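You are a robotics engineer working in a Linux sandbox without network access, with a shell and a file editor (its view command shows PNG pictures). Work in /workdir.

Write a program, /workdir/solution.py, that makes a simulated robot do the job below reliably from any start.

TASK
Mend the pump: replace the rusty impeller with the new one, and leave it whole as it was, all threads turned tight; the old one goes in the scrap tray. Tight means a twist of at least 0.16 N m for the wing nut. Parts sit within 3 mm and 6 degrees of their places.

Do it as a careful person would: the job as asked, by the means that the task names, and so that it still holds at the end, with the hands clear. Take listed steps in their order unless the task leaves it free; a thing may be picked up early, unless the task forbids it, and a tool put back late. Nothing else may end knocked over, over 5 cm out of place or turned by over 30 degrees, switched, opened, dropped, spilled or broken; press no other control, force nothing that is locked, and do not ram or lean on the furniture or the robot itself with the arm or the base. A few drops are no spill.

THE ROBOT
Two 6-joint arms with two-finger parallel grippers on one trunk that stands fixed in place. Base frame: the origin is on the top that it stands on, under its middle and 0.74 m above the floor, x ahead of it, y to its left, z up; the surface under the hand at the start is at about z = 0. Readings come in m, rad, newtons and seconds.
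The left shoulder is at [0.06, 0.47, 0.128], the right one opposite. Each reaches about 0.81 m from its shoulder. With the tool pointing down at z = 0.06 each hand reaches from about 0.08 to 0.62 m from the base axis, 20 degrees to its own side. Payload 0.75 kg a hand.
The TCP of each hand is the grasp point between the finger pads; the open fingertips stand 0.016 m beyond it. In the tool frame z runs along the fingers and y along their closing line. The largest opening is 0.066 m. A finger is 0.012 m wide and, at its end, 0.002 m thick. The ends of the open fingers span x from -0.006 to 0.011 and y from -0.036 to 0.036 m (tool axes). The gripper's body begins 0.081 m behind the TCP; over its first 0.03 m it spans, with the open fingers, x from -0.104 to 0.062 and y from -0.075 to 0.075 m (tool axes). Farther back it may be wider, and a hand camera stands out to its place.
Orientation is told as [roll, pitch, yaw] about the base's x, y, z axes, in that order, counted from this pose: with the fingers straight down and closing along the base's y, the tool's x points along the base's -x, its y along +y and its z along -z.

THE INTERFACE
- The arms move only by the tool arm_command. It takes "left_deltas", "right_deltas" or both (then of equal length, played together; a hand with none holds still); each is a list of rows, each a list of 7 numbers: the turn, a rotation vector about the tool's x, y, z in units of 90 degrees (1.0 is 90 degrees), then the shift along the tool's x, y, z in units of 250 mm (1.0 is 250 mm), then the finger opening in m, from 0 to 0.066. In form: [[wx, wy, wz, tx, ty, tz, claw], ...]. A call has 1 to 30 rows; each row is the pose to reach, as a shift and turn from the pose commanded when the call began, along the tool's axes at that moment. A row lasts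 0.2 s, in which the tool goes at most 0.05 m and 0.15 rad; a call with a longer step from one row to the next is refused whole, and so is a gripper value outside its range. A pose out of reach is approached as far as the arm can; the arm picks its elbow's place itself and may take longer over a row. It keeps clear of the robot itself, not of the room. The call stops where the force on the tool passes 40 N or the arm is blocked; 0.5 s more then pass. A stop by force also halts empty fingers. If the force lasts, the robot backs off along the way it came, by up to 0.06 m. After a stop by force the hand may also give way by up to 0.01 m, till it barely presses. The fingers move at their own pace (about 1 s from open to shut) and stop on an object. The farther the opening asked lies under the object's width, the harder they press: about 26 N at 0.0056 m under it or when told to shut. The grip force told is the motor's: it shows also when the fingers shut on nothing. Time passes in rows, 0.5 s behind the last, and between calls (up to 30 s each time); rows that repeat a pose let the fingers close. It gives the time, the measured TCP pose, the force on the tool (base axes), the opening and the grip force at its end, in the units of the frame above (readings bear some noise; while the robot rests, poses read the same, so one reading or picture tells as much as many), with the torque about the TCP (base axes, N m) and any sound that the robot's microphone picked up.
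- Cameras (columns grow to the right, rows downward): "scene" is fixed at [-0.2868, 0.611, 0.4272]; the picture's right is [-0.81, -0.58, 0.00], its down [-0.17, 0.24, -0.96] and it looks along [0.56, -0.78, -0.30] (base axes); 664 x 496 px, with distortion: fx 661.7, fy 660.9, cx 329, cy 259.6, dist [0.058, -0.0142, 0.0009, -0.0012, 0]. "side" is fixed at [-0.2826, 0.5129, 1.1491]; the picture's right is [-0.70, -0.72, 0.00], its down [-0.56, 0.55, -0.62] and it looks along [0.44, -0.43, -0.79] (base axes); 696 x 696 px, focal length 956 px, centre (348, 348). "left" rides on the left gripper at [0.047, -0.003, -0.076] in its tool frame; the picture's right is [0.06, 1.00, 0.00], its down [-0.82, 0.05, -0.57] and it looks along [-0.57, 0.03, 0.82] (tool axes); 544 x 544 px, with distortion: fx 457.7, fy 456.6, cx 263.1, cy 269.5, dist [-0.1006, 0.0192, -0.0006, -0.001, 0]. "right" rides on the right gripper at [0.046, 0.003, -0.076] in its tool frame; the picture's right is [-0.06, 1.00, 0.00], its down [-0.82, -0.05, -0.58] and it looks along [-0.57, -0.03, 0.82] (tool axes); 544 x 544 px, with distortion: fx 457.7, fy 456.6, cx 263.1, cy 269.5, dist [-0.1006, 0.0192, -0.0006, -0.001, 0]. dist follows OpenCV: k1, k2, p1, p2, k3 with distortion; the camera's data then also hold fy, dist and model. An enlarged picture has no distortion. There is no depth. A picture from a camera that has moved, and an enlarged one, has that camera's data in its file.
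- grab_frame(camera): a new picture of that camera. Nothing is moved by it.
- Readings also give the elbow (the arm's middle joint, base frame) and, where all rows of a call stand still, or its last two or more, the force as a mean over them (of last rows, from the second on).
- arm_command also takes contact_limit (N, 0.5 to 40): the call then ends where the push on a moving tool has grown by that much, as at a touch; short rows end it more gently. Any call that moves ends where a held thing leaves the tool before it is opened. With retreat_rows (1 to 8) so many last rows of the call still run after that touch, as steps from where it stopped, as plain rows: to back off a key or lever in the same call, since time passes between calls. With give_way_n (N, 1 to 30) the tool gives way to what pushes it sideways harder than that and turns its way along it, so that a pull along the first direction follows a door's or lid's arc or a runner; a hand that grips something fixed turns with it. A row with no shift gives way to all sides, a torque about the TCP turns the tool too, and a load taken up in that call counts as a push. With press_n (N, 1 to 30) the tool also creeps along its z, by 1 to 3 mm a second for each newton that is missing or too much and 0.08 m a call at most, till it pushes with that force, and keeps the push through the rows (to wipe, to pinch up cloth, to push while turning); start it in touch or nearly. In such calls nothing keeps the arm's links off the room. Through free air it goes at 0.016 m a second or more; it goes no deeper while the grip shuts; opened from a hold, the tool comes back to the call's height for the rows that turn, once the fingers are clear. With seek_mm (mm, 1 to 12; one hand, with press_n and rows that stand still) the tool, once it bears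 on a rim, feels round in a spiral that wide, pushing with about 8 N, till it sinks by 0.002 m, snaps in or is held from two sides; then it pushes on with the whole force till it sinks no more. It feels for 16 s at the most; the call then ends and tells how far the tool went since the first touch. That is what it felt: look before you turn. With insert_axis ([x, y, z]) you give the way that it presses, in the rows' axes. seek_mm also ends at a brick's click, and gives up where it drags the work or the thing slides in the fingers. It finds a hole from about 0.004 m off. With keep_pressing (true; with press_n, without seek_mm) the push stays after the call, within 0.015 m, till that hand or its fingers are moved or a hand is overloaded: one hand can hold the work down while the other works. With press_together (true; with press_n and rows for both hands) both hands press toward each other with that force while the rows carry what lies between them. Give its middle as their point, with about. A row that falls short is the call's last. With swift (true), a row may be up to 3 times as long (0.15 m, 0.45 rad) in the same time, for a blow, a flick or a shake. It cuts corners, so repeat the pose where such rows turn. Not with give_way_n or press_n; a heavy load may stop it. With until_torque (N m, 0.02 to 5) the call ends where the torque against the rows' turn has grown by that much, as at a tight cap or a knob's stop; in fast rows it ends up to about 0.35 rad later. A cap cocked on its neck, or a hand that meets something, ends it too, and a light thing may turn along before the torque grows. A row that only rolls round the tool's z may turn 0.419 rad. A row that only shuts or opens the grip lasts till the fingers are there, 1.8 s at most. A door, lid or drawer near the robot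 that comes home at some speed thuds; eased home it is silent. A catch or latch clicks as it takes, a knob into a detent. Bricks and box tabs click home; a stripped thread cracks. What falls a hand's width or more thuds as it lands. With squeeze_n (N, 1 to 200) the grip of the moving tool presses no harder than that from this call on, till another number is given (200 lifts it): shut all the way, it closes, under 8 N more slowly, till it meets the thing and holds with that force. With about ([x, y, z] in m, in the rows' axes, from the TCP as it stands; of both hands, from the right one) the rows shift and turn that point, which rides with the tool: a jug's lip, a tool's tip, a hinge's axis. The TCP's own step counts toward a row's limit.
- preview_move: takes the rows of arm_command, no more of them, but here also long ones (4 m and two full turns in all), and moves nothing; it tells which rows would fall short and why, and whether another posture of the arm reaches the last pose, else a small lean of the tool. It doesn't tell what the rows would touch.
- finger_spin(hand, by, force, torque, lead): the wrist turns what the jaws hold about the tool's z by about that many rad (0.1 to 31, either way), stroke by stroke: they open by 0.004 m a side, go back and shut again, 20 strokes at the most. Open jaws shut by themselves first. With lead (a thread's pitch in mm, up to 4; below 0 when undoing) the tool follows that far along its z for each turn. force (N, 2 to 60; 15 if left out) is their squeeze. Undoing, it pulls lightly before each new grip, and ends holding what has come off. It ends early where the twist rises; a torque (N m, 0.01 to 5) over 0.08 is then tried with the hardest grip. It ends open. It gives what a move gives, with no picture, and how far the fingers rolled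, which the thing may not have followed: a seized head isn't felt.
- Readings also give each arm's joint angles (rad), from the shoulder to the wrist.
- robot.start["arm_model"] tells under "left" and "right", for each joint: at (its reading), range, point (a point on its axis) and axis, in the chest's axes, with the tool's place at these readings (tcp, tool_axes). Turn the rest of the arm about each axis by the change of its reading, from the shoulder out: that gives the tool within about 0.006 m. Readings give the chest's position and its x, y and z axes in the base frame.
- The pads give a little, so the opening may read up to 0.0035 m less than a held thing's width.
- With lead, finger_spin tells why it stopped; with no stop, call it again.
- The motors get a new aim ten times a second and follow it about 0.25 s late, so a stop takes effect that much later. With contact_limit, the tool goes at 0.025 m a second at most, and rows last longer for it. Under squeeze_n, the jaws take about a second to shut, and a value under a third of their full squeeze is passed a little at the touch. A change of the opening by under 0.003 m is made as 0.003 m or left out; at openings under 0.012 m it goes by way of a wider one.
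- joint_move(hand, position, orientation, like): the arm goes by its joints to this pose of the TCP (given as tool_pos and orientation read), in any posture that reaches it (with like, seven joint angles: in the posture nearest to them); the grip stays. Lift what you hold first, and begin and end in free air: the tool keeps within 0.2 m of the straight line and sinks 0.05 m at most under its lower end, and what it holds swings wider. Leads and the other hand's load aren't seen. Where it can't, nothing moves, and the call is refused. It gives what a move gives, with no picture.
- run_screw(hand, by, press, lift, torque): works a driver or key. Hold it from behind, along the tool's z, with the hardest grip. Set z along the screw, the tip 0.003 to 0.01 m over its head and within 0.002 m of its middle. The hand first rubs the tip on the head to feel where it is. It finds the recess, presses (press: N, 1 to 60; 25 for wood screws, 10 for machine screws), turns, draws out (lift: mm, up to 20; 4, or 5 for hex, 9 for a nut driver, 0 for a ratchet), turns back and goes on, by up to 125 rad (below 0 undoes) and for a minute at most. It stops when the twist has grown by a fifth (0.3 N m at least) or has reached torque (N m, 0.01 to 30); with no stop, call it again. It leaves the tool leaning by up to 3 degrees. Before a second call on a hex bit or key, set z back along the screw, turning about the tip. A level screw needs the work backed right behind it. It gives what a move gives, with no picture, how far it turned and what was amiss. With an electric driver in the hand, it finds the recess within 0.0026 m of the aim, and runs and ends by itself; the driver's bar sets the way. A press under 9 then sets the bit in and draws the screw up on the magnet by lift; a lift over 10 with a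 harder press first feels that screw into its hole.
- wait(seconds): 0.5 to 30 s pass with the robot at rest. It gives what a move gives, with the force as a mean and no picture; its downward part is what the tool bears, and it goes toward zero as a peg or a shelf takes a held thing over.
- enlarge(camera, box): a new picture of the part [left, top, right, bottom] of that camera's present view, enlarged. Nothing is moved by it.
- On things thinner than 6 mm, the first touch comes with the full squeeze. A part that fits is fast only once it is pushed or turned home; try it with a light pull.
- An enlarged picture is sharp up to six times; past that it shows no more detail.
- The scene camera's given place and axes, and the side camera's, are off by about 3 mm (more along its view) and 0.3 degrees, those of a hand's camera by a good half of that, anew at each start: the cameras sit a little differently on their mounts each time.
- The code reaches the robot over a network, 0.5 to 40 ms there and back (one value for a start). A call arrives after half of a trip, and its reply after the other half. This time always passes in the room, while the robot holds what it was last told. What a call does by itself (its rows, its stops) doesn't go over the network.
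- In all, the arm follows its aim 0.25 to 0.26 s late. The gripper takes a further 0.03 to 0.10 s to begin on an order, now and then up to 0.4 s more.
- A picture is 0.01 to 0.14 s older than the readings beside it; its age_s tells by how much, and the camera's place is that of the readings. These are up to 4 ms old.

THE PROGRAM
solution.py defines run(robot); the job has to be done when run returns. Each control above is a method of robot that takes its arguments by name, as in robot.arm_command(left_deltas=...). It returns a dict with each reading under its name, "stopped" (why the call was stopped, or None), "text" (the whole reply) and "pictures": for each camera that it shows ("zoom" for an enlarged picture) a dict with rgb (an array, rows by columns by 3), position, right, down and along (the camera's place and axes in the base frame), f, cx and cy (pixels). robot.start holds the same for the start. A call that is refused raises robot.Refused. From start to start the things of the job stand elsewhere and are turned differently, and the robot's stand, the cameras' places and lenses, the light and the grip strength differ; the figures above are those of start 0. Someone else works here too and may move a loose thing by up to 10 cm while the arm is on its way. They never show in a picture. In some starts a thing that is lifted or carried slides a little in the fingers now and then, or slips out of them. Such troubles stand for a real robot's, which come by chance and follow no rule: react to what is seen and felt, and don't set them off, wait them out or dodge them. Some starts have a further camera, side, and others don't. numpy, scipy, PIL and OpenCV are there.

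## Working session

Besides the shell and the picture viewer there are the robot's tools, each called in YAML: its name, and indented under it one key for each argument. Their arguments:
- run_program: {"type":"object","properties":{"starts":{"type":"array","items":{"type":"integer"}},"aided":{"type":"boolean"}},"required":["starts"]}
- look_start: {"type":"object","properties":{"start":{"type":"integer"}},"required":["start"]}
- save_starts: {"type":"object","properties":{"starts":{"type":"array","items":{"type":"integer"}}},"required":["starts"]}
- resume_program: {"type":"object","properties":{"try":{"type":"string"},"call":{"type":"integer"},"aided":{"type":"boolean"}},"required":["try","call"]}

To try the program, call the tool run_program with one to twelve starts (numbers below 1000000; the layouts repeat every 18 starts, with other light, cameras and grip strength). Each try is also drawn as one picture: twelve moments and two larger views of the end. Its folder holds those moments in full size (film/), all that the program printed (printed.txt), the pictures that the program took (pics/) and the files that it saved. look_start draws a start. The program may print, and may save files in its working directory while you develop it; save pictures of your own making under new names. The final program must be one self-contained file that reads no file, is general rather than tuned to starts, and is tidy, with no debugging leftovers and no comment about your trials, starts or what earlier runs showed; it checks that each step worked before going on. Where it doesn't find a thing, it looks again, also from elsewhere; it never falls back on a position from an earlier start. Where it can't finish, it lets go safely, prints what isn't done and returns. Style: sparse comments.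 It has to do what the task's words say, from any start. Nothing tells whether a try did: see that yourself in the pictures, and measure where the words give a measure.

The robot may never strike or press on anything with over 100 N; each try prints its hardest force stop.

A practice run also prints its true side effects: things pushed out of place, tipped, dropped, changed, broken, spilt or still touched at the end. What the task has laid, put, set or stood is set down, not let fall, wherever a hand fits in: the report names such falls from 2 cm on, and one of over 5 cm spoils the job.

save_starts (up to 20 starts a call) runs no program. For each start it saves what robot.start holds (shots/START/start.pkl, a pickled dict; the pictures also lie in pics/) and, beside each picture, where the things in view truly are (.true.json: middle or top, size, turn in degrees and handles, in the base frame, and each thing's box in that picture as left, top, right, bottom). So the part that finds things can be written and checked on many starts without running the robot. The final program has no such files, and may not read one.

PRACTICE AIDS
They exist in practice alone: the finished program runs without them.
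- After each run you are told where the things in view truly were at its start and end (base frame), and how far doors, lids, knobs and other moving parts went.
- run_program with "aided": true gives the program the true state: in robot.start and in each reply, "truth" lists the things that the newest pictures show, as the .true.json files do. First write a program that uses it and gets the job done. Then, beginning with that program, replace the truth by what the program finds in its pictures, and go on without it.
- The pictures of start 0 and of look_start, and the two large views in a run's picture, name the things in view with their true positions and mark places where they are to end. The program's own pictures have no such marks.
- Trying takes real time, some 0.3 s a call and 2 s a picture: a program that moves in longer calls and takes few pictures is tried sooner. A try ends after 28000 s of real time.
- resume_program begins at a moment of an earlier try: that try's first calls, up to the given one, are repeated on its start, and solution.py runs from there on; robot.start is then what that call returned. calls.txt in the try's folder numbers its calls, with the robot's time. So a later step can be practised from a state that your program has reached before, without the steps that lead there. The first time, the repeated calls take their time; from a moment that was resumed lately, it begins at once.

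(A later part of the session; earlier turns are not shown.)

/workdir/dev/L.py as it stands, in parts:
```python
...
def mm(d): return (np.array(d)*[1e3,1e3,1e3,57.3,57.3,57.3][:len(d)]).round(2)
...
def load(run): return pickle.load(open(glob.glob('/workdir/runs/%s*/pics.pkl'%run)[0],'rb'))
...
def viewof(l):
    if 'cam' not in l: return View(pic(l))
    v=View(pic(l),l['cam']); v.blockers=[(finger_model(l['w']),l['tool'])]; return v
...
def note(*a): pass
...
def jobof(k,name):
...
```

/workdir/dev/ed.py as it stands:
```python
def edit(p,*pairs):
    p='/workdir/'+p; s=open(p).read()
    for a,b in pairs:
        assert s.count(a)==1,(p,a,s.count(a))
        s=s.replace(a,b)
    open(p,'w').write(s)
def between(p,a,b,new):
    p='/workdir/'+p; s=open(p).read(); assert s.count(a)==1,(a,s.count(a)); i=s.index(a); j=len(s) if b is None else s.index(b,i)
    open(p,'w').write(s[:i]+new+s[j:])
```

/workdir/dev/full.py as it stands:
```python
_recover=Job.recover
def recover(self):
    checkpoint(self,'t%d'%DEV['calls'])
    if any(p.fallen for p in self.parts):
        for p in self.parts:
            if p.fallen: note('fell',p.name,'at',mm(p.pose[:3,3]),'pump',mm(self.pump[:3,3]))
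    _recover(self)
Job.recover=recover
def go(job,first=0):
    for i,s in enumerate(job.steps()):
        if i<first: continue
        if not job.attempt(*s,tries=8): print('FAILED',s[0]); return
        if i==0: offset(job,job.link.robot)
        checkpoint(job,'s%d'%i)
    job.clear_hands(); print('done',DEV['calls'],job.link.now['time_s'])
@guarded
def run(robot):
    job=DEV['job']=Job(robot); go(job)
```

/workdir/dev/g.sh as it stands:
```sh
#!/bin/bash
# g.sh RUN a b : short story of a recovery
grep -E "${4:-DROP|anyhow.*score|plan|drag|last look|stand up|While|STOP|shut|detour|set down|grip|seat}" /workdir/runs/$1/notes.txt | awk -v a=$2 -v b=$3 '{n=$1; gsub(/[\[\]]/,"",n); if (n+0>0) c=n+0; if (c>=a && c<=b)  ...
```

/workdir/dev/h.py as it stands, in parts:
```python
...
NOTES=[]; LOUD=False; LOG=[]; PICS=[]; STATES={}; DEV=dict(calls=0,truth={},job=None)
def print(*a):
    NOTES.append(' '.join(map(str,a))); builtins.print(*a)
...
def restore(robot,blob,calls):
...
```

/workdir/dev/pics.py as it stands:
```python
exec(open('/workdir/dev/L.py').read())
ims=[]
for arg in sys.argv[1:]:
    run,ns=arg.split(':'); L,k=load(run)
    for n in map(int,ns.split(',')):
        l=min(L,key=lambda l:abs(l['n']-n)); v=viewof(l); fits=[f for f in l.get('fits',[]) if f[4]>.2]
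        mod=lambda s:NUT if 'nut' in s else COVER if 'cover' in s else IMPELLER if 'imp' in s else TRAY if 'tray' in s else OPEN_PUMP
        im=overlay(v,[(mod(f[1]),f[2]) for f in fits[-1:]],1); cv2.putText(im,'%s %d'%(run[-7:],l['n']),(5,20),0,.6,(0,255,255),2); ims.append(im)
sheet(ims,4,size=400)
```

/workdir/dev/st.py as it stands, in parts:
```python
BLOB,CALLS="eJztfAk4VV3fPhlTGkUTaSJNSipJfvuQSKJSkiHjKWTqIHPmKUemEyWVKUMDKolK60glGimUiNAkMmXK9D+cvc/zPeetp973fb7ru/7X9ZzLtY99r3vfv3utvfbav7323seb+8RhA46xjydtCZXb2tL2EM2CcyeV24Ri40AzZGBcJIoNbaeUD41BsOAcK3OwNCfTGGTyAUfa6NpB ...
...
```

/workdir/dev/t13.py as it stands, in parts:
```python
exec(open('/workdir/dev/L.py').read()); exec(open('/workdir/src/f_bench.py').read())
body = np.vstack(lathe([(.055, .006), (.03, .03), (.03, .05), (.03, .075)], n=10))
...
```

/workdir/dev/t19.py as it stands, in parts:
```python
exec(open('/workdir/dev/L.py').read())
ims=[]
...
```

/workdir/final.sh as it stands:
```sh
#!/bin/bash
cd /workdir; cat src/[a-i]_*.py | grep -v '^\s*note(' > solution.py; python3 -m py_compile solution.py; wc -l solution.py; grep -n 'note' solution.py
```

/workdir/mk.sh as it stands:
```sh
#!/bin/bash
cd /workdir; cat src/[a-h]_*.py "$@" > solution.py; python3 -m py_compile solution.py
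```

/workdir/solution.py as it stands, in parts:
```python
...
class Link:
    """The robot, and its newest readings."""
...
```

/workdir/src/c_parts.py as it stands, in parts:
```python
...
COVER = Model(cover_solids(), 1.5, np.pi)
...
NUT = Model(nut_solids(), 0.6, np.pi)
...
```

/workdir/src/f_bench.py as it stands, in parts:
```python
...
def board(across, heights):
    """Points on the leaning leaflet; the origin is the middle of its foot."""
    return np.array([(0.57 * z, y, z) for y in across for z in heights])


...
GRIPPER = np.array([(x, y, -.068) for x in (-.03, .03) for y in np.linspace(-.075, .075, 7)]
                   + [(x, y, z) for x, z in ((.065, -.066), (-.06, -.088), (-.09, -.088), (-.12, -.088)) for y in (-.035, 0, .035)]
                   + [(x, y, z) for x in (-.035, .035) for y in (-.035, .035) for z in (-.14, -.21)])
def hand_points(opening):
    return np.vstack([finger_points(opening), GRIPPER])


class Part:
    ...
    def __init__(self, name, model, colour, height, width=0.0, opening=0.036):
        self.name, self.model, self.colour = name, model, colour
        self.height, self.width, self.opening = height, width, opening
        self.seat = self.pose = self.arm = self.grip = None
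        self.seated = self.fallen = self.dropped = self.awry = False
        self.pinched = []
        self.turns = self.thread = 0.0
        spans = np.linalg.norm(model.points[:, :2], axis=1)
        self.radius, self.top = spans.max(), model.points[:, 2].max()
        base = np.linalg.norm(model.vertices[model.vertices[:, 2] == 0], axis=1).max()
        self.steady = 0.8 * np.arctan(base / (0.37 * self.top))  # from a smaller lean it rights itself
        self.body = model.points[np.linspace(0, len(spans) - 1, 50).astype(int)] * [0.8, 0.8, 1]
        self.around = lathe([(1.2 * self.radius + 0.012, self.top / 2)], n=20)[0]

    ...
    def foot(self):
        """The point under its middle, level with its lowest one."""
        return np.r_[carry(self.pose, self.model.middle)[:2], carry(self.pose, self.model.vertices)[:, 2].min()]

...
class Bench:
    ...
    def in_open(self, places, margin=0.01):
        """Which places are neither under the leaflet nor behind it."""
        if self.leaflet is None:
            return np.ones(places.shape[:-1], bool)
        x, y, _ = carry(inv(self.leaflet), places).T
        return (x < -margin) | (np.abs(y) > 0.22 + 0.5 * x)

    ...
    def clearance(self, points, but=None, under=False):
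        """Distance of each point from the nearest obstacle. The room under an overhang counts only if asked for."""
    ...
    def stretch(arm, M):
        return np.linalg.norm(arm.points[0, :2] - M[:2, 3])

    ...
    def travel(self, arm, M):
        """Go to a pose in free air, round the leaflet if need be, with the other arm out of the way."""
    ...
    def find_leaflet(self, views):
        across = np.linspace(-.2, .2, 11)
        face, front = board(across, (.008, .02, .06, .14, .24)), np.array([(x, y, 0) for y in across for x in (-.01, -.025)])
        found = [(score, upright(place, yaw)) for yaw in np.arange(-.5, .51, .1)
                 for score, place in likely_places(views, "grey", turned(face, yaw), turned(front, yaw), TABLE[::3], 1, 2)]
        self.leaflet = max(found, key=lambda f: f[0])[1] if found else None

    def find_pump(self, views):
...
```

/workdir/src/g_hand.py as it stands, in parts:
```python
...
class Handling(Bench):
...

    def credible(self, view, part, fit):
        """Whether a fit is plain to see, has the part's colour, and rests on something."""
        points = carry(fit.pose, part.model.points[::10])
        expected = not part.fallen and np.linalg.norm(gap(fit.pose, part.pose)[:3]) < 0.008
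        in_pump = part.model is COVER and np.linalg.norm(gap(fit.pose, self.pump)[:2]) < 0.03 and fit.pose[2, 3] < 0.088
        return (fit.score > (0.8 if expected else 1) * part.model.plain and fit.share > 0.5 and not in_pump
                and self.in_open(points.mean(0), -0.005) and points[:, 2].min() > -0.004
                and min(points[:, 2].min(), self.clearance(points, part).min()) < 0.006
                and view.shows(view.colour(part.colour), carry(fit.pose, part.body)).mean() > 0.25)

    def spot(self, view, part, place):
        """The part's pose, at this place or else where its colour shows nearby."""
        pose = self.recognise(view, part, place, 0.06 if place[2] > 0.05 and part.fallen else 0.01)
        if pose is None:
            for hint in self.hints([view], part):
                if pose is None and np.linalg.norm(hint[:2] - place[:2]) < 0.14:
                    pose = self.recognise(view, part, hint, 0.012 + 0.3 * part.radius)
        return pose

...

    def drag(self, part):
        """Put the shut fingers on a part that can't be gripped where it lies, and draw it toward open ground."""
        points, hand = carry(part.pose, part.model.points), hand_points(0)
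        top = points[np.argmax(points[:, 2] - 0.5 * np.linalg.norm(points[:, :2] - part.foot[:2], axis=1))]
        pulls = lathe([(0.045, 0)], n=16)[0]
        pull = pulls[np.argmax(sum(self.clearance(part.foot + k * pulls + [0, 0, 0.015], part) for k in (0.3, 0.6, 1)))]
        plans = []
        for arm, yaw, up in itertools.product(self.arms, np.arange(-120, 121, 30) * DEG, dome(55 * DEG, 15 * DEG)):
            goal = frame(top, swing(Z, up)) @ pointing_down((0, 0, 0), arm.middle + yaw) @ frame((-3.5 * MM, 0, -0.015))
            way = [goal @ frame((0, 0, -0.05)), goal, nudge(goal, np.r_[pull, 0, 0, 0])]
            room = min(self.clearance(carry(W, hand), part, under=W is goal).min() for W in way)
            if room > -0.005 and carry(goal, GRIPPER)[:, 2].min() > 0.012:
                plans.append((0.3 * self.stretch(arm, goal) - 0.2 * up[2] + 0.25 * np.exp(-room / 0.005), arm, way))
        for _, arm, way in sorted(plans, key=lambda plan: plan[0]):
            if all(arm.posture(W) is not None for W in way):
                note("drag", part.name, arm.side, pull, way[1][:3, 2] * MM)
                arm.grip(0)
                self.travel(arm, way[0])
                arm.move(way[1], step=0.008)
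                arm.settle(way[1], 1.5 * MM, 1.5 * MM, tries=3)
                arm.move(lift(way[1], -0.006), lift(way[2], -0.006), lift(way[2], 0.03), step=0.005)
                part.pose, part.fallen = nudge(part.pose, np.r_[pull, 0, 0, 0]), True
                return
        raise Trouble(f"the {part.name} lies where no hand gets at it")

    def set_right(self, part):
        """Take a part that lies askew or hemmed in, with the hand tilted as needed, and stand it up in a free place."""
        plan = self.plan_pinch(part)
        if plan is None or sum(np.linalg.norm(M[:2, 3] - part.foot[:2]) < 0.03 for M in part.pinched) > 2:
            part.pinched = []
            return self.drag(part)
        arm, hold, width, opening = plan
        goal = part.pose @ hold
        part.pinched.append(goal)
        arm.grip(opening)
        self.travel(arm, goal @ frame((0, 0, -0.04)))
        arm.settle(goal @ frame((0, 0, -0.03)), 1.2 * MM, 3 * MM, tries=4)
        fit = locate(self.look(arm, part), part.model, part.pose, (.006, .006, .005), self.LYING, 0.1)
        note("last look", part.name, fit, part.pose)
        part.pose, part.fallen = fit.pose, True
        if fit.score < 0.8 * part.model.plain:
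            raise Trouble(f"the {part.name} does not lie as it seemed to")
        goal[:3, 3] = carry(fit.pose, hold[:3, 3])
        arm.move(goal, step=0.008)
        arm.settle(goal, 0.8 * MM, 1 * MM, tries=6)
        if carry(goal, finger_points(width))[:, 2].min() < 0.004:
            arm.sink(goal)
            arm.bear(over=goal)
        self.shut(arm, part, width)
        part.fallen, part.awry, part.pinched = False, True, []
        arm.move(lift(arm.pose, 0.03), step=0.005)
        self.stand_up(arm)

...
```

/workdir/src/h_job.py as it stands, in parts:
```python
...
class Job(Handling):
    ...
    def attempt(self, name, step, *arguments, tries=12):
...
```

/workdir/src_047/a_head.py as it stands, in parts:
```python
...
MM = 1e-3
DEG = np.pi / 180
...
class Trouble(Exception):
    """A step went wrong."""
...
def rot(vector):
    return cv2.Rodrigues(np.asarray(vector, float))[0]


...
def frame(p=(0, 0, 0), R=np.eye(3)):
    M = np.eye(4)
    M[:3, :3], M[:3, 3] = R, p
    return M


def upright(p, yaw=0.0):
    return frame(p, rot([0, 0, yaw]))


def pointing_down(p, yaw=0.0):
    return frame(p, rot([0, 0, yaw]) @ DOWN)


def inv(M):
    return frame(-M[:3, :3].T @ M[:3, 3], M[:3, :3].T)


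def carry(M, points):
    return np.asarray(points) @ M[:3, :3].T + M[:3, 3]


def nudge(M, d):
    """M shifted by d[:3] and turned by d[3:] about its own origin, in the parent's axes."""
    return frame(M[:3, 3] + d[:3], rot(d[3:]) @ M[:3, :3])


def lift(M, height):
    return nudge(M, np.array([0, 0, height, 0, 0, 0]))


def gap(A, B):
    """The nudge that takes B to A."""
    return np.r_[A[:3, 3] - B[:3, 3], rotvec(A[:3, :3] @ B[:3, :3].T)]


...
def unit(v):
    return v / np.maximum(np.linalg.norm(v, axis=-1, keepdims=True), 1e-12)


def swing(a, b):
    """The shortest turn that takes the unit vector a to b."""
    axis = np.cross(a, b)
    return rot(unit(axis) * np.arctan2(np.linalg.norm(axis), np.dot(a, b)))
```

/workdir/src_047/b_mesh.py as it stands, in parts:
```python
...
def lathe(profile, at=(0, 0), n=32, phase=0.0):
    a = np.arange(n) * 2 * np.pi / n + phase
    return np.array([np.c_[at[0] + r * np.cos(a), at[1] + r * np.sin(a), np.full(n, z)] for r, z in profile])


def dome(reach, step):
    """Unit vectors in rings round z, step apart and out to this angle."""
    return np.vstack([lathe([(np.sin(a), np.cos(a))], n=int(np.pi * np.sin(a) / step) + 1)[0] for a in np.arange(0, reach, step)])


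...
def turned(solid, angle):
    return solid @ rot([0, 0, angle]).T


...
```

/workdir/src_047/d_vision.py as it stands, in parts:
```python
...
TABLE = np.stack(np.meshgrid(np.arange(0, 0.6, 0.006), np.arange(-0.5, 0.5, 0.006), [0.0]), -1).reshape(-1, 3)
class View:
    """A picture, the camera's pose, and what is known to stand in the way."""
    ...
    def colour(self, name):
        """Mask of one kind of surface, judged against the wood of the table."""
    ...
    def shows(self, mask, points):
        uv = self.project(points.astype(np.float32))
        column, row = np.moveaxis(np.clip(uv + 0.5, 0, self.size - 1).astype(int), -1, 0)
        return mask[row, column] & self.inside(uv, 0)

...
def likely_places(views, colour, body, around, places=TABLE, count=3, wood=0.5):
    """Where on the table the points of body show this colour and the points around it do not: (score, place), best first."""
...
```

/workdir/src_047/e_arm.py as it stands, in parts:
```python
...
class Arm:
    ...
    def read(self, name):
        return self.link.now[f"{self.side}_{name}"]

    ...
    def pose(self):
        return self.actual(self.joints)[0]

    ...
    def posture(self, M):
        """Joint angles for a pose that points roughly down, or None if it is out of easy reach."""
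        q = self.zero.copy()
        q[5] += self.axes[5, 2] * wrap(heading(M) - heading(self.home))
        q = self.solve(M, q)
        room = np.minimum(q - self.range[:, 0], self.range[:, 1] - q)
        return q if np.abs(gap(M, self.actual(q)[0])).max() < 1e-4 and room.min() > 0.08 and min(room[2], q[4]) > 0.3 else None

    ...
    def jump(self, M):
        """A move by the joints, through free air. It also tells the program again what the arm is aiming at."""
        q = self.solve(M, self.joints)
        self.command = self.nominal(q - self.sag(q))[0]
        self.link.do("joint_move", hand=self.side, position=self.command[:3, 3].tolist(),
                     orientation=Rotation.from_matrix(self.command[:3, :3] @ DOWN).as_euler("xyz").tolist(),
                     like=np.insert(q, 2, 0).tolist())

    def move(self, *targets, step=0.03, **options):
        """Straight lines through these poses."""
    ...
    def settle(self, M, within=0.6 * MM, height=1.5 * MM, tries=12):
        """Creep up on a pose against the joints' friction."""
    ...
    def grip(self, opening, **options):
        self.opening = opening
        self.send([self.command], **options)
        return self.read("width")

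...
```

```bash
cd /workdir; dev/g.sh 049_start4 321 480 | cut -c1-90; echo; dev/g.sh 049_start2 900 980 | cut -c1-90
cat > /tmp/q.py <<'E'
exec(open('/workdir/dev/L.py').read())
for run in ('049_start6','049_start12'):
    L,k=load(run); last=None
    for l in L:
        c=[x['centre'] for x in l['truth'] if 'leaf' in x['name']]
        if c:
            if last and np.linalg.norm(np.subtract(c[0],last[1]))>.002: print(run,last,l['n'],c[0])
            last=(l['n'],c[0])
E
python3 /tmp/q.py
```

```text
[329] last look 0.45 1.00 | true [0.1 -0.1 -0.3 -0 0 -0.2] tilt 0
[337] shut 0.0154
[339] grip 0.52 0.97 | true [0.3 -0.2 -0.5 -0.4 0.5 0 ] tilt 0
[340] DROP [-53200 -12300 152500]
[347] anyhow 0.33 1.14 | mid [47.1 -76.2 24.2] lean 50 tilt 0 z 113
[355] anyhow 0.27 0.61 | mid [114.6 40.7 4.5] lean 26 tilt 90 z 8
[357] anyhow 0.39 0.52 | mid [-0.6 -0.9 0.4] lean 94 tilt 90 z 8
[359] anyhow 0.43 1.00 | mid [-0 -0.3 -0.3] lean 90 tilt 90 z 8
[359] plan 9.2752 left 0.0385 0.0525 [0.4 -0.3 -0.9] 65.0001
[366] last look 0.42 1.00 | mid [-0.6 0.4 1.4] lean 90 tilt 90 z 8
[381] shut 0.0000
[382] !  fingers missed the 
[387] anyhow 0.46 0.98 | mid [0.6 -0.1 -0.3] lean 89 tilt 90 z 8
[389] anyhow 0.42 1.01 | mid [0.5 0.8 -0.8] lean 99 tilt 90 z 8
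[389] drag right [-45 0 0] [0.5 -0.2 -0.9]
[399] anyhow 0.40 1.00 | mid [-0.2 0.7 -0.1] lean 89 tilt 90 z 8
[401] anyhow 0.45 1.00 | mid [0.6 0.7 -0.7] lean 92 tilt 90 z 8
[401] drag right [-45 0 0] [0.5 -0.2 -0.9]
[411] anyhow 0.39 0.97 | mid [1.9 0.7 -2.5] lean 90 tilt 90 z 8
[413] anyhow 0.41 1.00 | mid [0.2 -0.3 -0.3] lean 88 tilt 90 z 8
[413] drag right [-45 0 0] [0.5 -0.2 -0.9]
[423] anyhow 0.41 1.00 | mid [1.9 -0.1 -1.6] lean 90 tilt 90 z 8
[425] anyhow 0.36 0.88 | mid [0.2 0.1 -0.5] lean 93 tilt 90 z 8
[425] drag right [-45 0 0] [0.5 -0.2 -0.9]
[434] anyhow 0.40 1.00 | mid [-0.1 0.7 0.1] lean 90 tilt 90 z 8
[436] anyhow 0.46 1.16 | mid [0.7 0.8 -0.7] lean 92 tilt 90 z 8
[436] drag right [-45 0 0] [0.5 -0.2 -0.9]
[445] anyhow 0.38 0.98 | mid [0.5 -0 0.1] lean 91 tilt 90 z 8
[447] anyhow 0.40 1.00 | mid [0.4 -0.2 -0.4] lean 89 tilt 90 z 8
[447] drag right [-45 0 0] [0.5 -0.2 -0.9]
[452] !  does not stay upright
[457] anyhow 0.40 0.86 | mid [1.3 -0 -1.5] lean 91 tilt 90 z 8
[459] anyhow 0.38 0.83 | mid [-0.3 0.3 0.2] lean 95 tilt 90 z 8
[459] drag right [-45 0 0] [0.5 -0.2 -0.9]
[467] anyhow 0.39 1.01 | mid [-0.2 0.6 0.3] lean 90 tilt 90 z 8
[469] anyhow 0.46 1.00 | mid [0.3 0.6 -0.5] lean 92 tilt 90 z 8
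[469] drag right [-45 0 0] [0.3 -0 -1 ]
[478] anyhow 0.40 0.99 | mid [1.7 0.4 -1.7] lean 90 tilt 90 z 8
[480] anyhow 0.41 1.00 | mid [0.9 -0.2 -0.4] lean 88 tilt 90 z 8
[480] drag right [-45 0 0] [0.3 -0 -1 ]

[903] anyhow 0.42 0.99 | mid [0.3 -0.6 1.3] lean 91 tilt 90 z 8
[905] anyhow 0.39 1.00 | mid [0.1 0.1 0.9] lean 92 tilt 90 z 8
[905] drag right [-41.6 -17.2 0 ] [0.5 0.2 -0.9]
[912] anyhow 0.44 0.99 | mid [-0.1 -0.5 1.1] lean 91 tilt 90 z 8
[914] anyhow 0.34 0.99 | mid [0.9 -0.8 0.2] lean 90 tilt 90 z 8
[914] drag right [-41.6 -17.2 0 ] [0.5 0.2 -0.9]
[923] anyhow 0.45 0.99 | mid [-1.2 -0.2 1.2] lean 91 tilt 90 z 8
[925] anyhow 0.41 1.00 | mid [-0.2 -0.5 0.6] lean 91 tilt 90 z 8
[925] drag right [-41.6 -17.2 0 ] [0.5 0.2 -0.9]
[932] anyhow 0.44 0.97 | mid [0.4 -0 0.6] lean 91 tilt 90 z 8
[934] anyhow 0.40 1.00 | mid [-0.3 0 1.4] lean 94 tilt 90 z 8
[934] drag right [-41.6 -17.2 0 ] [0.5 0.2 -0.9]
[942] anyhow 0.42 1.00 | mid [-0.2 -0.6 0.9] lean 93 tilt 90 z 8
[944] anyhow 0.45 0.96 | mid [0.2 -0.8 0.8] lean 89 tilt 90 z 8
[944] drag right [-41.6 -17.2 0 ] [0.5 0.2 -0.9]
[949] !  does not stay upright
[954] anyhow 0.42 0.99 | mid [-0.5 0.3 1.6] lean 94 tilt 90 z 8
[956] anyhow 0.40 1.00 | mid [0.6 -0 0.7] lean 92 tilt 90 z 8
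[956] drag right [-41.6 -17.2 0 ] [0.5 0.2 -0.9]
[963] anyhow 0.42 0.93 | mid [-0.1 -0.9 1.5] lean 106 tilt 106 z 8
[965] anyhow 0.43 1.05 | mid [-0.5 0.7 1.5] lean 106 tilt 106 z 8
[965] drag right [-41.6 -17.2 0 ] [0.5 0.2 -0.9]
[974] anyhow 0.42 1.00 | mid [-0.1 -0.6 0.4] lean 92 tilt 90 z 8
[976] anyhow 0.44 0.91 | mid [0.1 -0.8 0.7] lean 89 tilt 90 z 8
[976] drag right [-41.6 -17.2 0 ] [0.5 0.2 -0.9]
049_start6 (332, [0.48, 0.173, 0.133]) 342 [0.482, 0.173, 0.133]
049_start6 (348, [0.482, 0.173, 0.133]) 358 [0.489, 0.172, 0.133]
049_start12 (343, [0.524, 0.171, 0.133]) 353 [0.531, 0.175, 0.133]
049_start12 (396, [0.531, 0.175, 0.133]) 410 [0.533, 0.175, 0.133]
049_start12 (467, [0.533, 0.175, 0.133]) 477 [0.544, 0.174, 0.133]
```

```bash
cd /workdir && cat > /tmp/q.py <<'E'
exec(open('/workdir/dev/L.py').read())
for run,a,b in (('049_start4',401,411),('049_start2',925,932),('049_start12',343,353)):
    L,k=load(run); print(run)
    for l in L:
        if l['n'] in (a,b): print(l['n'],[(x['centre'],x['yaw']) for x in l['truth'] if 'nut' in x['name'] and x['centre'][2]<.05], k['off'])
    for e in k['log']:
        if a<e['n']<b:
            for s,P in e['pose'].items(): print(e['n'],s,len(e['k'][s+'_deltas']),'tip',mm(carry(P,(.0035,0,.016))),e[s+'_contact_force'],e[s+'_width'])
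E
python3 /tmp/q.py; python3 dev/pics.py 049_start4:401,411 049_start2:925,932;  dev/g.sh 049_start12 343 353; dev/g.sh 049_start6 332 358
```

```text
049_start4
401 [([0.244, -0.025, 0.008], -172.0)] [ 0.005  0.011 -0.   ]
411 [([0.244, -0.024, 0.008], -172.0)] [ 0.005  0.011 -0.   ]
402 right 1 tip [225.28 -20.38  56.83] [0.0, -0.8, -1.0] 0.0
403 right 8 tip [227.3   -2.01  60.99] [-0.8, -6.6, 0.0] 0.0
404 right 7 tip [249.67 -10.8   16.67] [0.3, 1.9, 2.8] 0.0
405 right 1 tip [250.19 -12.08  16.77] [0.2, -0.8, 0.2] 0.0
406 right 1 tip [250.19 -12.27  16.47] [0.5, 2.6, 4.4] 0.0
407 right 1 tip [250.24 -12.07  16.38] [0.9, 3.9, 5.1] 0.0
408 right 19 tip [205.11 -12.97  43.08] [-0.7, -1.1, -2.4] 0.0
409 right 1 tip [204.5  -12.8   45.08] [-0.4, -1.9, -2.9] 0.0659
410 right 10 tip [183.2  -20.97  68.01] [0.9, 5.8, 0.1] 0.0659
049_start2
925 [([0.255, -0.136, 0.008], -116.0)] [ 0.002  0.005 -0.   ]
932 [([0.254, -0.138, 0.008], 54.0)] [ 0.002  0.005 -0.   ]
926 right 1 tip [ 223.05 -141.36   80.11] [-2.0, -3.5, -1.3] 0.0
927 right 8 tip [ 236.99 -139.89   62.67] [1.1, 3.5, 0.0] 0.0
928 right 7 tip [ 256.49 -130.52   17.08] [-0.4, -4.6, 1.3] 0.0
929 right 19 tip [ 216.32 -148.24   46.88] [0.3, -0.3, -3.6] 0.0
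930 right 1 tip [ 216.07 -146.89   50.07] [0.3, 0.7, -1.3] 0.0659
931 right 10 tip [ 217.81 -179.01   58.44] [-1.6, -3.9, -1.4] 0.0659
049_start12
343 [([0.282, -0.129, 0.007], -74.0)] [-0.002 -0.002 -0.   ]
353 [([0.282, -0.129, 0.007], -74.0)] [-0.002 -0.002 -0.   ]
344 right 1 tip [465.16 -54.68  62.2 ] [-0.7, -0.8, 0.0] 0.0
345 right 25 tip [470.81 -17.64  77.13] [9.2, 11.2, 0.4] 0.0
346 right 7 tip [482.57 -14.01  41.54] [1.6, 2.5, 3.7] 0.0
347 right 1 tip [481.63 -15.03  36.82] [-9.3, -8.6, 2.3] 0.0
348 right 1 tip [482.18 -14.63  31.52] [3.5, 6.5, 6.5] 0.0
349 right 1 tip [481.76 -15.99  29.61] [-9.2, -9.0, 0.8] 0.0
350 right 20 tip [441.56 -33.82  59.77] [-0.9, -0.3, -2.3] 0.0
351 right 1 tip [441.22 -34.06  61.26] [-0.1, -0.8, -2.3] 0.066
352 right 10 tip [412.65 -15.56  62.74] [-7.2, -8.8, -2.5] 0.066
[343] anyhow 0.27 1.00 | mid [204.3 113.4 14.5] lean 108 tilt 120 z 7
[343] drag right [-41.6 -17.2 0 ] [0.3 -0 -1 ]
[332] anyhow 0.29 1.14 | mid [112.3 183.4 -102.1] lean 70 tilt 0 z 113
[332] drag left [-45 0 0] [0.3 -0 -1 ]
[342] anyhow 0.32 0.55 | mid [109.4 188.5 -88.8] lean 68 tilt 0 z 113
[344] anyhow 0.31 1.16 | mid [113.9 194 -101.4] lean 69 tilt 0 z 113
[346] anyhow 0.33 1.00 | mid [120 188.9 -86.5] lean 65 tilt 0 z 113
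[348] anyhow 0.22 0.94 | mid [123.1 187.2 -94.5] lean 84 tilt 0 z 113
[348] drag left [-45 0 0] [0.3 -0 -1 ]
```

View /workdir/v/a.png

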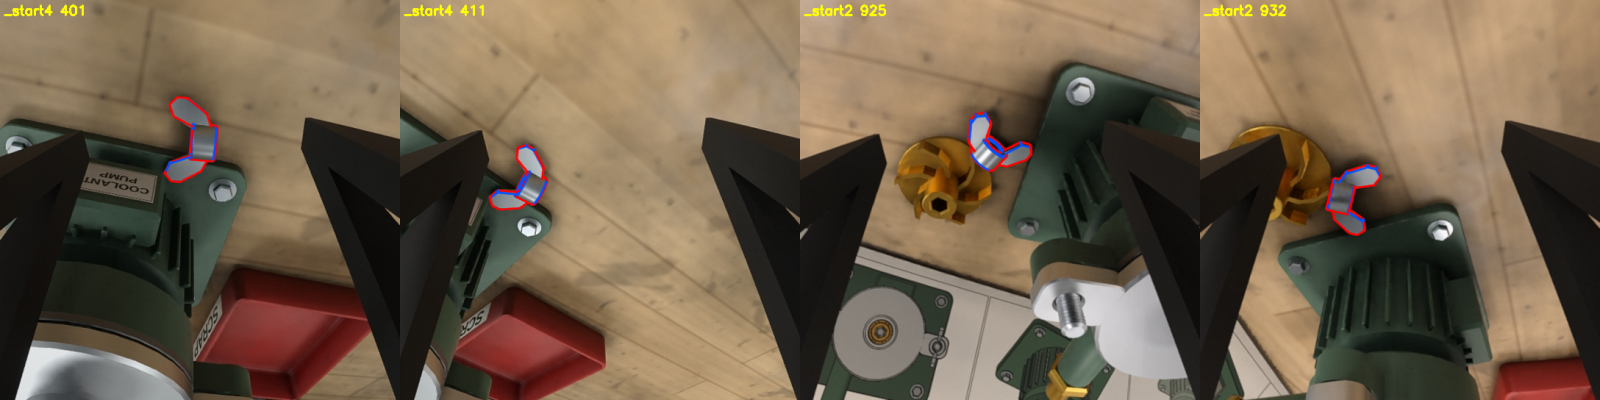

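```bash
cd /workdir && python3 dev/pics.py 049_start6:330,332,344,346 049_start12:341,343,396,467; grep -hE "anyhow.*score" runs/049_*/notes.txt | sed -E 's/.*score ([0-9.]+) share ([0-9.]+).*mid \[([^]]*)\].*/\1 \2 \3/' | awk '{d=sqrt($3*$3+$4*$4+$5*$5); k=(d>15?"false":"true"); b=int($1*100/3)*3; h[k" "b]++} END{for(x in h) print x,h[x]}' | sort | tr '\n' ';'
```

```text
false 21 2;false 24 1;false 27 30;false 30 18;false 33 10;false 36 8;false 42 1;true 27 2;true 30 19;true 33 43;true 36 62;true 39 112;true 42 50;true 45 30;true 48 3;true 51 1;
```

View /workdir/v/a.png

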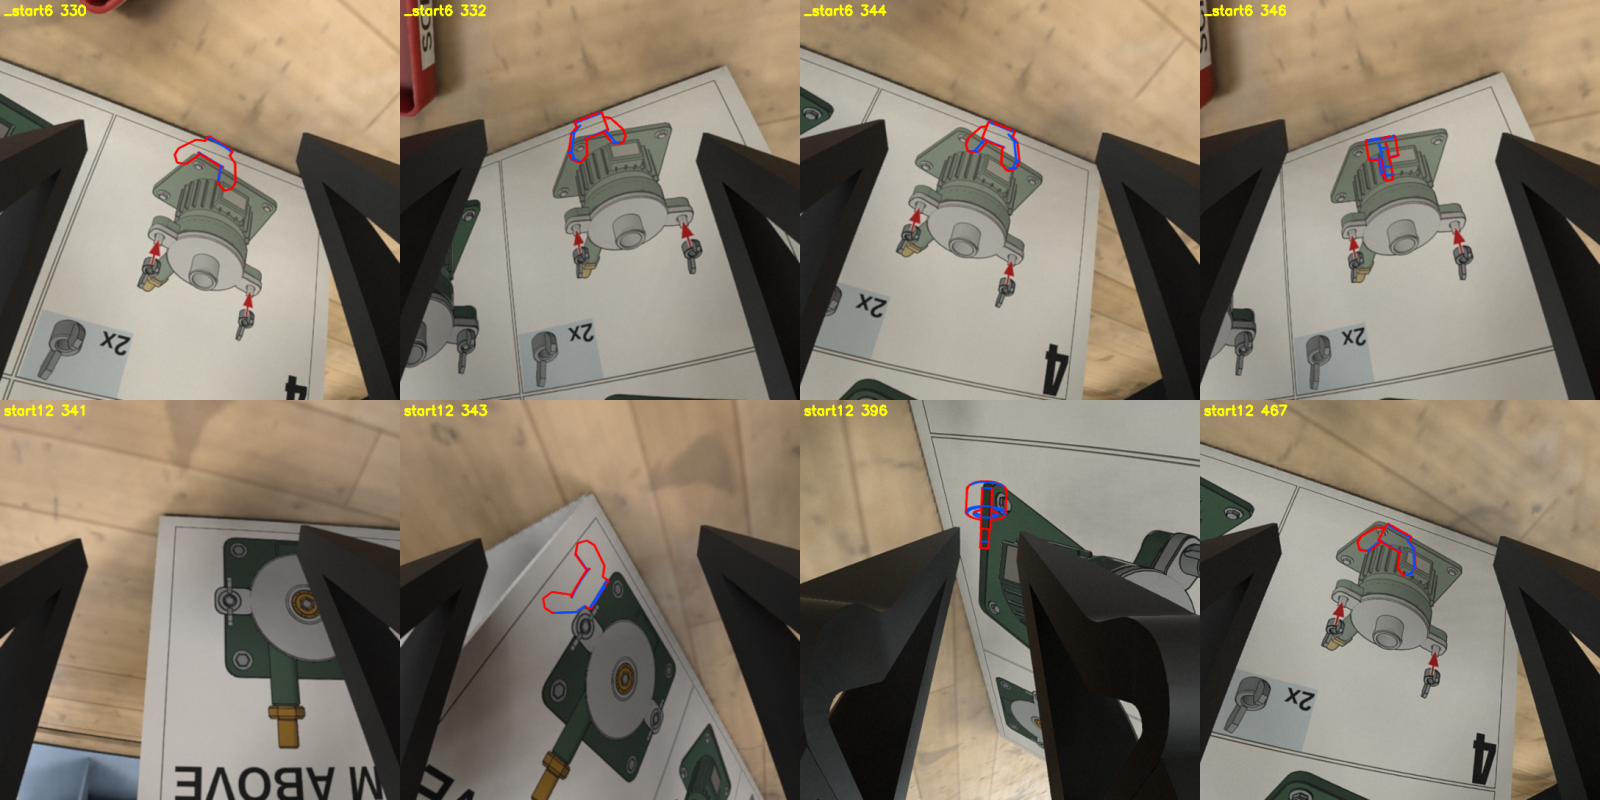

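```bash
cd /workdir && cat > /tmp/q.py <<'E'
exec(open('/workdir/dev/L.py').read())
S=[]
for s in range(18):
    st=pickle.load(open('shots/%d/start.pkl'%s,'rb'))
    T=[x for f in glob.glob('shots/%d/pics/*.true.json'%s) for x in json.load(open(f))['things'] if 'leaf' in x['name']][0]
    S.append(({n:View(st['pictures'][n]) for n in st['pictures']},upright(np.array(T['centre'])*[1,1,0],(T['yaw']+90)*DEG)@frame((-0.0965,0,0))))
for hs,fr,dy in (((.008,.02,.06,.14,.24),(-.01,-.025),.1),((.004,.012,.06,.14,.24),(-.002,-.008,-.02),.05),((.008,.016,.06,.14,.24),(0,-.006,-.02),.05)):
  for cams in (("side","scene","left","right"),("scene","left","right")):
    E=[]; t=time.time()
    for V,tp in S:
        views=[V[c] for c in cams if c in V]
        across = np.linspace(-.2, .2, 11)
        face, front = board(across, hs), np.array([(x, y, 0) for y in across for x in fr])
        found = [(score, upright(place, yaw)) for yaw in np.arange(-.5, .51, dy) for score, place in likely_places(views, "grey", turned(face, yaw), turned(front, yaw), TABLE[::3], 1, 2)]
        d=inv(tp)@max(found, key=lambda f: f[0])[1]; E.append([*(carry(d,[(0,-.2,0),(0,.2,0)])[:,0]*1e3),d[1,3]*1e3])
    E=np.array(E); print(hs,fr,len(cams),'x ends mean %.1f min %.0f max %.0f sd %.1f; y max %.0f; t %.1f'%(E[:,:2].mean(),E[:,:2].min(),E[:,:2].max(),E[:,:2].std(),np.abs(E[:,2]).max(),(time.time()-t)/18))
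# ring test
for run in glob.glob('runs/04[79]_start*'):
    L,k=load(run[5:]+'/..'*0) if False else pickle.load(open(run+'/pics.pkl','rb'))
    if not k['states']: continue
    job=jobof(k,list(k['states'])[0]); out=[]
    for l in L:
        for f in l.get('fits',[]):
            if f[0]=='anyhow':
                m=carry(f[2],NUT.middle)
                if not job.in_open(m,0.05):
                    d=min(np.linalg.norm(m-k['off']-x['centre']) for x in l['truth'] if 'nut' in x['name']) if any('nut' in x['name'] for x in l['truth']) else 1
                    v=viewof(l); ring=m*[1,1,0]+lathe([(0.03,0)],n=24)[0]
                    out.append('%s%.0f'%('T' if d<.012 else 'f',100*v.shows(v.colour('wood'),ring).mean()))
    print(run,' '.join(out[:30]))
E
python3 /tmp/q.py
```

```text
(0.008, 0.02, 0.06, 0.14, 0.24) (-0.01, -0.025) 4 x ends mean 4.8 min -9 max 25 sd 8.5; y max 21; t 1.5
(0.008, 0.02, 0.06, 0.14, 0.24) (-0.01, -0.025) 3 x ends mean 3.6 min -33 max 34 sd 15.2; y max 49; t 1.0
(0.004, 0.012, 0.06, 0.14, 0.24) (-0.002, -0.008, -0.02) 4 x ends mean 5.5 min -10 max 38 sd 9.0; y max 28; t 3.1
(0.004, 0.012, 0.06, 0.14, 0.24) (-0.002, -0.008, -0.02) 3 x ends mean 7.5 min -25 max 40 sd 12.5; y max 53; t 2.0
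(0.008, 0.016, 0.06, 0.14, 0.24) (0, -0.006, -0.02) 4 x ends mean 2.1 min -10 max 38 sd 9.0; y max 35; t 3.2
(0.008, 0.016, 0.06, 0.14, 0.24) (0, -0.006, -0.02) 3 x ends mean -0.9 min -41 max 34 sd 14.2; y max 47; t 1.9
runs/047_start12 f12 f0 f0 f29 f54 f46 f0 f21 f0 f4 f0 f42 f0 f29 f0
runs/047_start4 f71 f46 f67 f50 f62 f54 f46 f54 f50 f42 f54 f42 f54 f58 f46 f33 f42 f29 f33 f12 f29 f25 f42 f21 f29 f8 f38 f42 f33 f46
runs/047_start9 
runs/049_start17 
runs/049_start4 
runs/049_start12 f17 f21 f42 f25 f38 f46 f29 f50 f12 f17 f33 f33 f29 f33 f21 f29 f12 f42 f42 f25 f42 f42 f29 f38 f33 f12 f25 f42 f42 f29
runs/047_start17 
runs/049_start0 f46 f46 f42 f46
runs/047_start0 f42 f29 f46 f42 f42 f17 f29 f21 f4 f46 f29 f33 f42 f29 f46 f38 f38 f33 f29 f38 f21 f21 f33 f38 f42 f46 f42 f29 f38 f25
runs/047_start10 
runs/049_start9 
runs/047_start2 T54 T67 T67 T67 T67 T67 T67 T62 T67 T67 T67 T67 T67 T67 T67 T67
runs/047_start6 f4 f0 f0 f0
runs/047_start15 f58 f58 f54 f50 f62 f58 f21 f33 f42 f29 f25 f0 f17 f38 f33 f21 f50 f62 f38
runs/049_start14 
runs/049_start6 f42 f42 f50 f42 f33 f33
runs/049_start2 T79 T83 T83 T83 T71 T75 T75 T58 T75 T79 T83 f46
runs/047_start14 
```

```bash
cd /workdir && cat > /tmp/e.py <<'E'
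exec(open('/workdir/dev/ed.py').read())
edit('src/f_bench.py',
('''        self.leaflet = max(found, key=lambda f: f[0])[1] if found else None
''','''        self.leaflet = max(found, key=lambda f: f[0])[1] @ frame((-0.005, 0, 0)) if found else None
'''),
('''        self.pinched = []
''','''        self.pinched, self.drags = [], 0
'''))
between('src/g_hand.py','    def credible(','    def spot(','''    def credible(self, view, part, fit):
        """Whether a fit is plain to see, has the part's colour, rests on something, and is no drawing on the leaflet."""
        points = carry(fit.pose, part.model.points[::10])
        middle, low = points.mean(0), points[:, 2].min()
        expected = not part.fallen and np.linalg.norm(gap(fit.pose, part.pose)[:3]) < 0.008
        if fit.score < (0.8 if expected else 1) * part.model.plain or fit.share < 0.5:
            return False
        if low < -0.004 or min(low, self.clearance(points, part).min()) > 0.006:
            return False
        if part.model is COVER and np.linalg.norm(gap(fit.pose, self.pump)[:2]) < 0.03 and fit.pose[2, 3] < 0.088:
            return False
        if part.model is NUT and not self.in_open(middle, 0.05):
            if view.shows(view.colour("wood"), middle * [1, 1, 0] + lathe([(0.03, 0)], n=24)[0]).mean() < 0.51:
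                return False
        return view.shows(view.colour(part.colour), carry(fit.pose, part.body)).mean() > 0.25

''')
between('src/g_hand.py','    def drag(','    def set_right(','''    def drag(self, part):
        """Draw a part that can't be gripped where it lies toward open ground, with the shut fingers behind it or on it."""
        points, hand = carry(part.pose, part.model.points), hand_points(0)
        pulls = lathe([(0.045, 0)], n=16)[0]
        pull = pulls[np.argmax(sum(self.clearance(part.foot + k * pulls + [0, 0, 0.015], part) for k in (0.3, 0.6, 1)))]
        top = points[np.argmax(points[:, 2] - 0.5 * np.linalg.norm(points[:, :2] - part.foot[:2], axis=1))]
        along, aside, up = ((points - top) @ rot([0, 0, np.arctan2(pull[1], pull[0])])).T
        behind = top + unit(pull) * (along[(np.abs(aside) < 0.006) & (up > -0.005)].min() - 0.005) - [0, 0, 0.005]
        part.drags += 1
        plans = []
        for tip, dislike in ((top, 0.3 * (part.drags % 2)), (behind, 0.3 * (1 - part.drags % 2))):
            for arm, yaw, up in itertools.product(self.arms, np.arange(-120, 121, 30) * DEG, dome(55 * DEG, 15 * DEG)):
                goal = frame(tip, swing(Z, up)) @ pointing_down((0, 0, 0), arm.middle + yaw) @ frame((-3.5 * MM, 0, -0.015))
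                way = [goal @ frame((0, 0, -0.05)), goal, nudge(goal, np.r_[pull, 0, 0, 0])]
                room = min(self.clearance(carry(W, hand), part, under=W is goal).min() for W in way)
                if room > -0.005 and carry(goal, GRIPPER)[:, 2].min() > 0.012:
                    plans.append((dislike + 0.3 * self.stretch(arm, goal) - 0.2 * up[2] + 0.15 * np.exp(-room / 0.005), arm, way))
        for _, arm, way in sorted(plans, key=lambda plan: plan[0]):
            if all(arm.posture(W) is not None for W in way):
                note("drag", part.name, arm.side, pull, way[1][:3, 2] * MM, carry(way[1], (.0035, 0, .015)) - top)
                arm.grip(0)
                self.travel(arm, way[0])
                arm.move(way[1], step=0.008)
                arm.settle(way[1], 1.5 * MM, 1.5 * MM, tries=3)
                arm.move(lift(way[1], -0.007), lift(way[2], -0.007), lift(way[2], 0.03), step=0.005)
                part.pose, part.fallen = nudge(part.pose, np.r_[pull, 0, 0, 0]), True
                return
        raise Trouble(f"the {part.name} lies where no hand gets at it")

''')
E
python3 /tmp/e.py; cat dev/rs.sh; python3 dev/state.py 049_start4 d2; grep "====" runs/049_start4/notes.txt runs/049_start2/notes.txt | head -20
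```

```text
#!/bin/bash
cd /workdir; python3 dev/state.py $1 $2 | tail -1; echo "STEP=$3" >> dev/st.py; ./mk.sh dev/h.py dev/st.py dev/e12.py
{'d0': 157, 'd1': 183, 'd2': 321}
resume at 321
runs/049_start4/notes.txt:[157] ==== d0, t=226
runs/049_start4/notes.txt:[183] ==== d1, t=255
runs/049_start4/notes.txt:[321] ==== d2, t=526
runs/049_start2/notes.txt:[149] ==== d0, t=214
runs/049_start2/notes.txt:[265] ==== d1, t=476
runs/049_start2/notes.txt:[308] ==== d2, t=528
runs/049_start2/notes.txt:[608] ==== d3, t=1387
```

```bash
cd /workdir && cat dev/e12.py; cat > dev/e20.py <<'E'
@guarded
def run(robot):
    job=restore(robot,BLOB,AT)
    for a in job.arms: a.opening=0.066; a.held=None; a.jump(a.pose)
    job.working=job.arms[1]
    nut=[n for n in job.nuts if not n.seated][0]; nut.pose=upright(PLACE); nut.fallen=nut.dropped=True; nut.arm=None
    print(job.attempt('nut',job.take_off,nut,job.undo,tries=3), [l for l in NOTES if '] drag' in l or '] plan' in l])
E
cut -c1-60 dev/st.py; echo "AT=401; PLACE=(0.245,-0.014,0)" >> dev/st.py; ./mk.sh dev/h.py dev/st.py dev/e20.py; python3 -c "import solution"
```

```text
@guarded
def run(robot):
    pass
    job=restore(robot,BLOB,CALLS); job.recover()
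    job.attempt(*job.steps()[STEP],tries=8); checkpoint(job,'end')

BLOB,CALLS="eJztfAk4lOv/PlkTrULa1Kmk/ShbqWeGIhEikpJ1LBMzDBLZ
```

resume_program:
  try: "049_start4"
  call: 401
  aided: true

```text
start 4: the program ran to its end; ended at 911 s after 122 calls; force stops 0; side effects: none; picture: runs/050_start4/film.png
truly, at the start (base frame, m): new impeller middle [0.199, -0.182, 0.014], turned -134.0 degrees; pump cover middle [0.31, -0.053, 0.109], turned -90.0 degrees; wing nut middle [0.31, 0.005, 0.113], turned -90.0 degrees; wing nut middle [0.31, -0.111, 0.113], turned -90.0 degrees; rusty impeller middle [0.31, -0.053, 0.094], turned -90.0 degrees; scrap top [0.384, 0.069, 0.004], turned -2.0 degrees; scrap tray middle [0.384, 0.069, 0.014], turned -2.0 degrees; pump leaflet middle [0.591, 0.037, 0.133], turned -94.0 degrees
truly, at the end (base frame, m): new impeller middle [0.111, -0.187, 0.014], turned -130.0 degrees; pump cover middle [0.31, -0.053, 0.109], turned -90.0 degrees; wing nut middle [0.31, 0.005, 0.113], turned -90.0 degrees; wing nut middle [0.163, 0.01, 0.011], turned 135.0 degrees; scrap tray middle [0.384, 0.069, 0.014], turned -2.0 degrees; pump leaflet middle [0.591, 0.037, 0.133], turned -94.0 degrees
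True ['[408] drag right wing nut left [-45.   0.   0.] [ 0.5 -0.2 -0.9] [25. -0. -5.]', '[421] plan 4.3684 right 0.0385 0.0525 [ 0.1 -0.5 -0.9] 80.0000', '[445] plan 3.4909 right 0.0385 0.0525 [-0.  0. -1.] 50.0000', '[475] plan 1.0516 left 0.0385 0.0525 [ 0.1  0.3 -0.9] 15.0000']
```

```bash
cd /workdir && ./final.sh; python3 -m pyflakes solution.py 2>&1 | head; python3 -m pycodestyle --max-line-length=140 solution.py 2>&1 | head; awk 'length>132{print FILENAME": "FNR": "length}' solution.py; grep -n -B3 -A2 "^# ---" solution.py | cut -c1-70 | head -70
cat > dev/noside.py <<'E'
_linit=Link.__init__
def linit(self,robot):
    _linit(self,robot); self.start=dict(self.start); self.start['pictures']={k:v for k,v in self.start['pictures'].items() if k!='side'}
Link.__init__=linit
E
ls -d runs/* | wc -l; for s in shots/*; do ls $s/pics | grep -c side.png; done | sort | uniq -c
```

```text
1772 solution.py
python3.13: No module named pyflakes
python3.13: No module named pycodestyle
solution.py: 194: 133
solution.py: 475: 135
solution.py: 818: 134
solution.py: 969: 136
solution.py: 1000: 133
solution.py: 1003: 139
solution.py: 1121: 139
solution.py: 1266: 134
solution.py: 1276: 133
solution.py: 1301: 136
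solution.py: 1439: 134
solution.py: 1560: 136
23-    """The hand can't get to a pose."""
24-
25-
26:# ---------------------------------------------------------------- 
27-
28-def rot(vector):
--
90-    """The shortest turn that takes the unit vector a to b."""
91-    axis = np.cross(a, b)
92-    return rot(unit(axis) * np.arctan2(np.linalg.norm(axis), np.dot
93:# ---------------------------------------------------------------- 
94-
95-def lathe(profile, at=(0, 0), n=32, phase=0.0):
--
245-           IMPELLER: pinches((0, 0, 21), Y, 18, range(0, 180, 15))
246-           COVER: pinches((0, 0, 22), Y, 31, range(0, 180, 15)) + 
247-           + pinches((38, 0, 6.5), Z, 7, OFF_EARS) + pinches((26, 
248:# ----------------------------------------------------------------
249-
250-WOOD = np.array([0.15, -0.22, 5.0])
--
492-    return found
493-
494-
495:# ----------------------------------------------------------------
496-
497-class Link:
--
725-            self.errors = self.errors + np.linalg.solve(H, b)
726-
727-
728:# ----------------------------------------------------------------
729-
730-def board(across, heights):
--
1009-        raise Trouble(f"the {arm.side} hand's camera does not mak
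1010-
1011-
1012:# ---------------------------------------------------------------
1013-
1014-class Handling(Bench):
--
1398-        part.fallen = True
1399-
1400-
1401:# ---------------------------------------------------------------
1402-
1403-class Job(Handling):
147
     18 1
```

```bash
cd /workdir && cat > final.sh <<'E'
#!/bin/bash
cd /workdir; python3 - <<'P'
import glob,re
parts=[''.join(l for l in open(f) if not re.match(r'\s*note\(',l)).strip('\n') for f in sorted(glob.glob('src/[a-i]_*.py'))]
open('solution.py','w').write('\n\n\n'.join(parts)+'\n')
P
python3 -c "import solution"; wc -l solution.py; grep -n 'note' solution.py
E
./final.sh; cat > dev/unused.py <<'E'
import ast,re
src=open('/workdir/solution.py').read(); t=ast.parse(src)
for f in ast.walk(t):
    if isinstance(f,ast.FunctionDef):
        st={n.id for n in ast.walk(f) if isinstance(n,ast.Name) and isinstance(n.ctx,ast.Store)}|{a.arg for a in f.args.args}
        ld={n.id for n in ast.walk(f) if isinstance(n,ast.Name) and isinstance(n.ctx,ast.Load)}
        if st-ld-{'_'}: print(f.name,st-ld-{'_'})
        if len(re.findall(r'\b'+f.name+r'\b',src))<2 and f.name[0]!='_': print('unused def',f.name)
for n in set(re.findall(r'\b[A-Z][A-Z_]+\b(?= =)',src)):
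    if len(re.findall(r'\b'+n+r'\b',src))<2: print('unused',n)
E
python3 dev/unused.py; ./mk.sh dev/h.py dev/drop.py dev/noside.py dev/full.py && python3 -c "import solution"
```

```text
1776 solution.py
unused def run
find_pump {'self'}
shut {'self'}
let_go {'self'}
work_loose {'self'}
```

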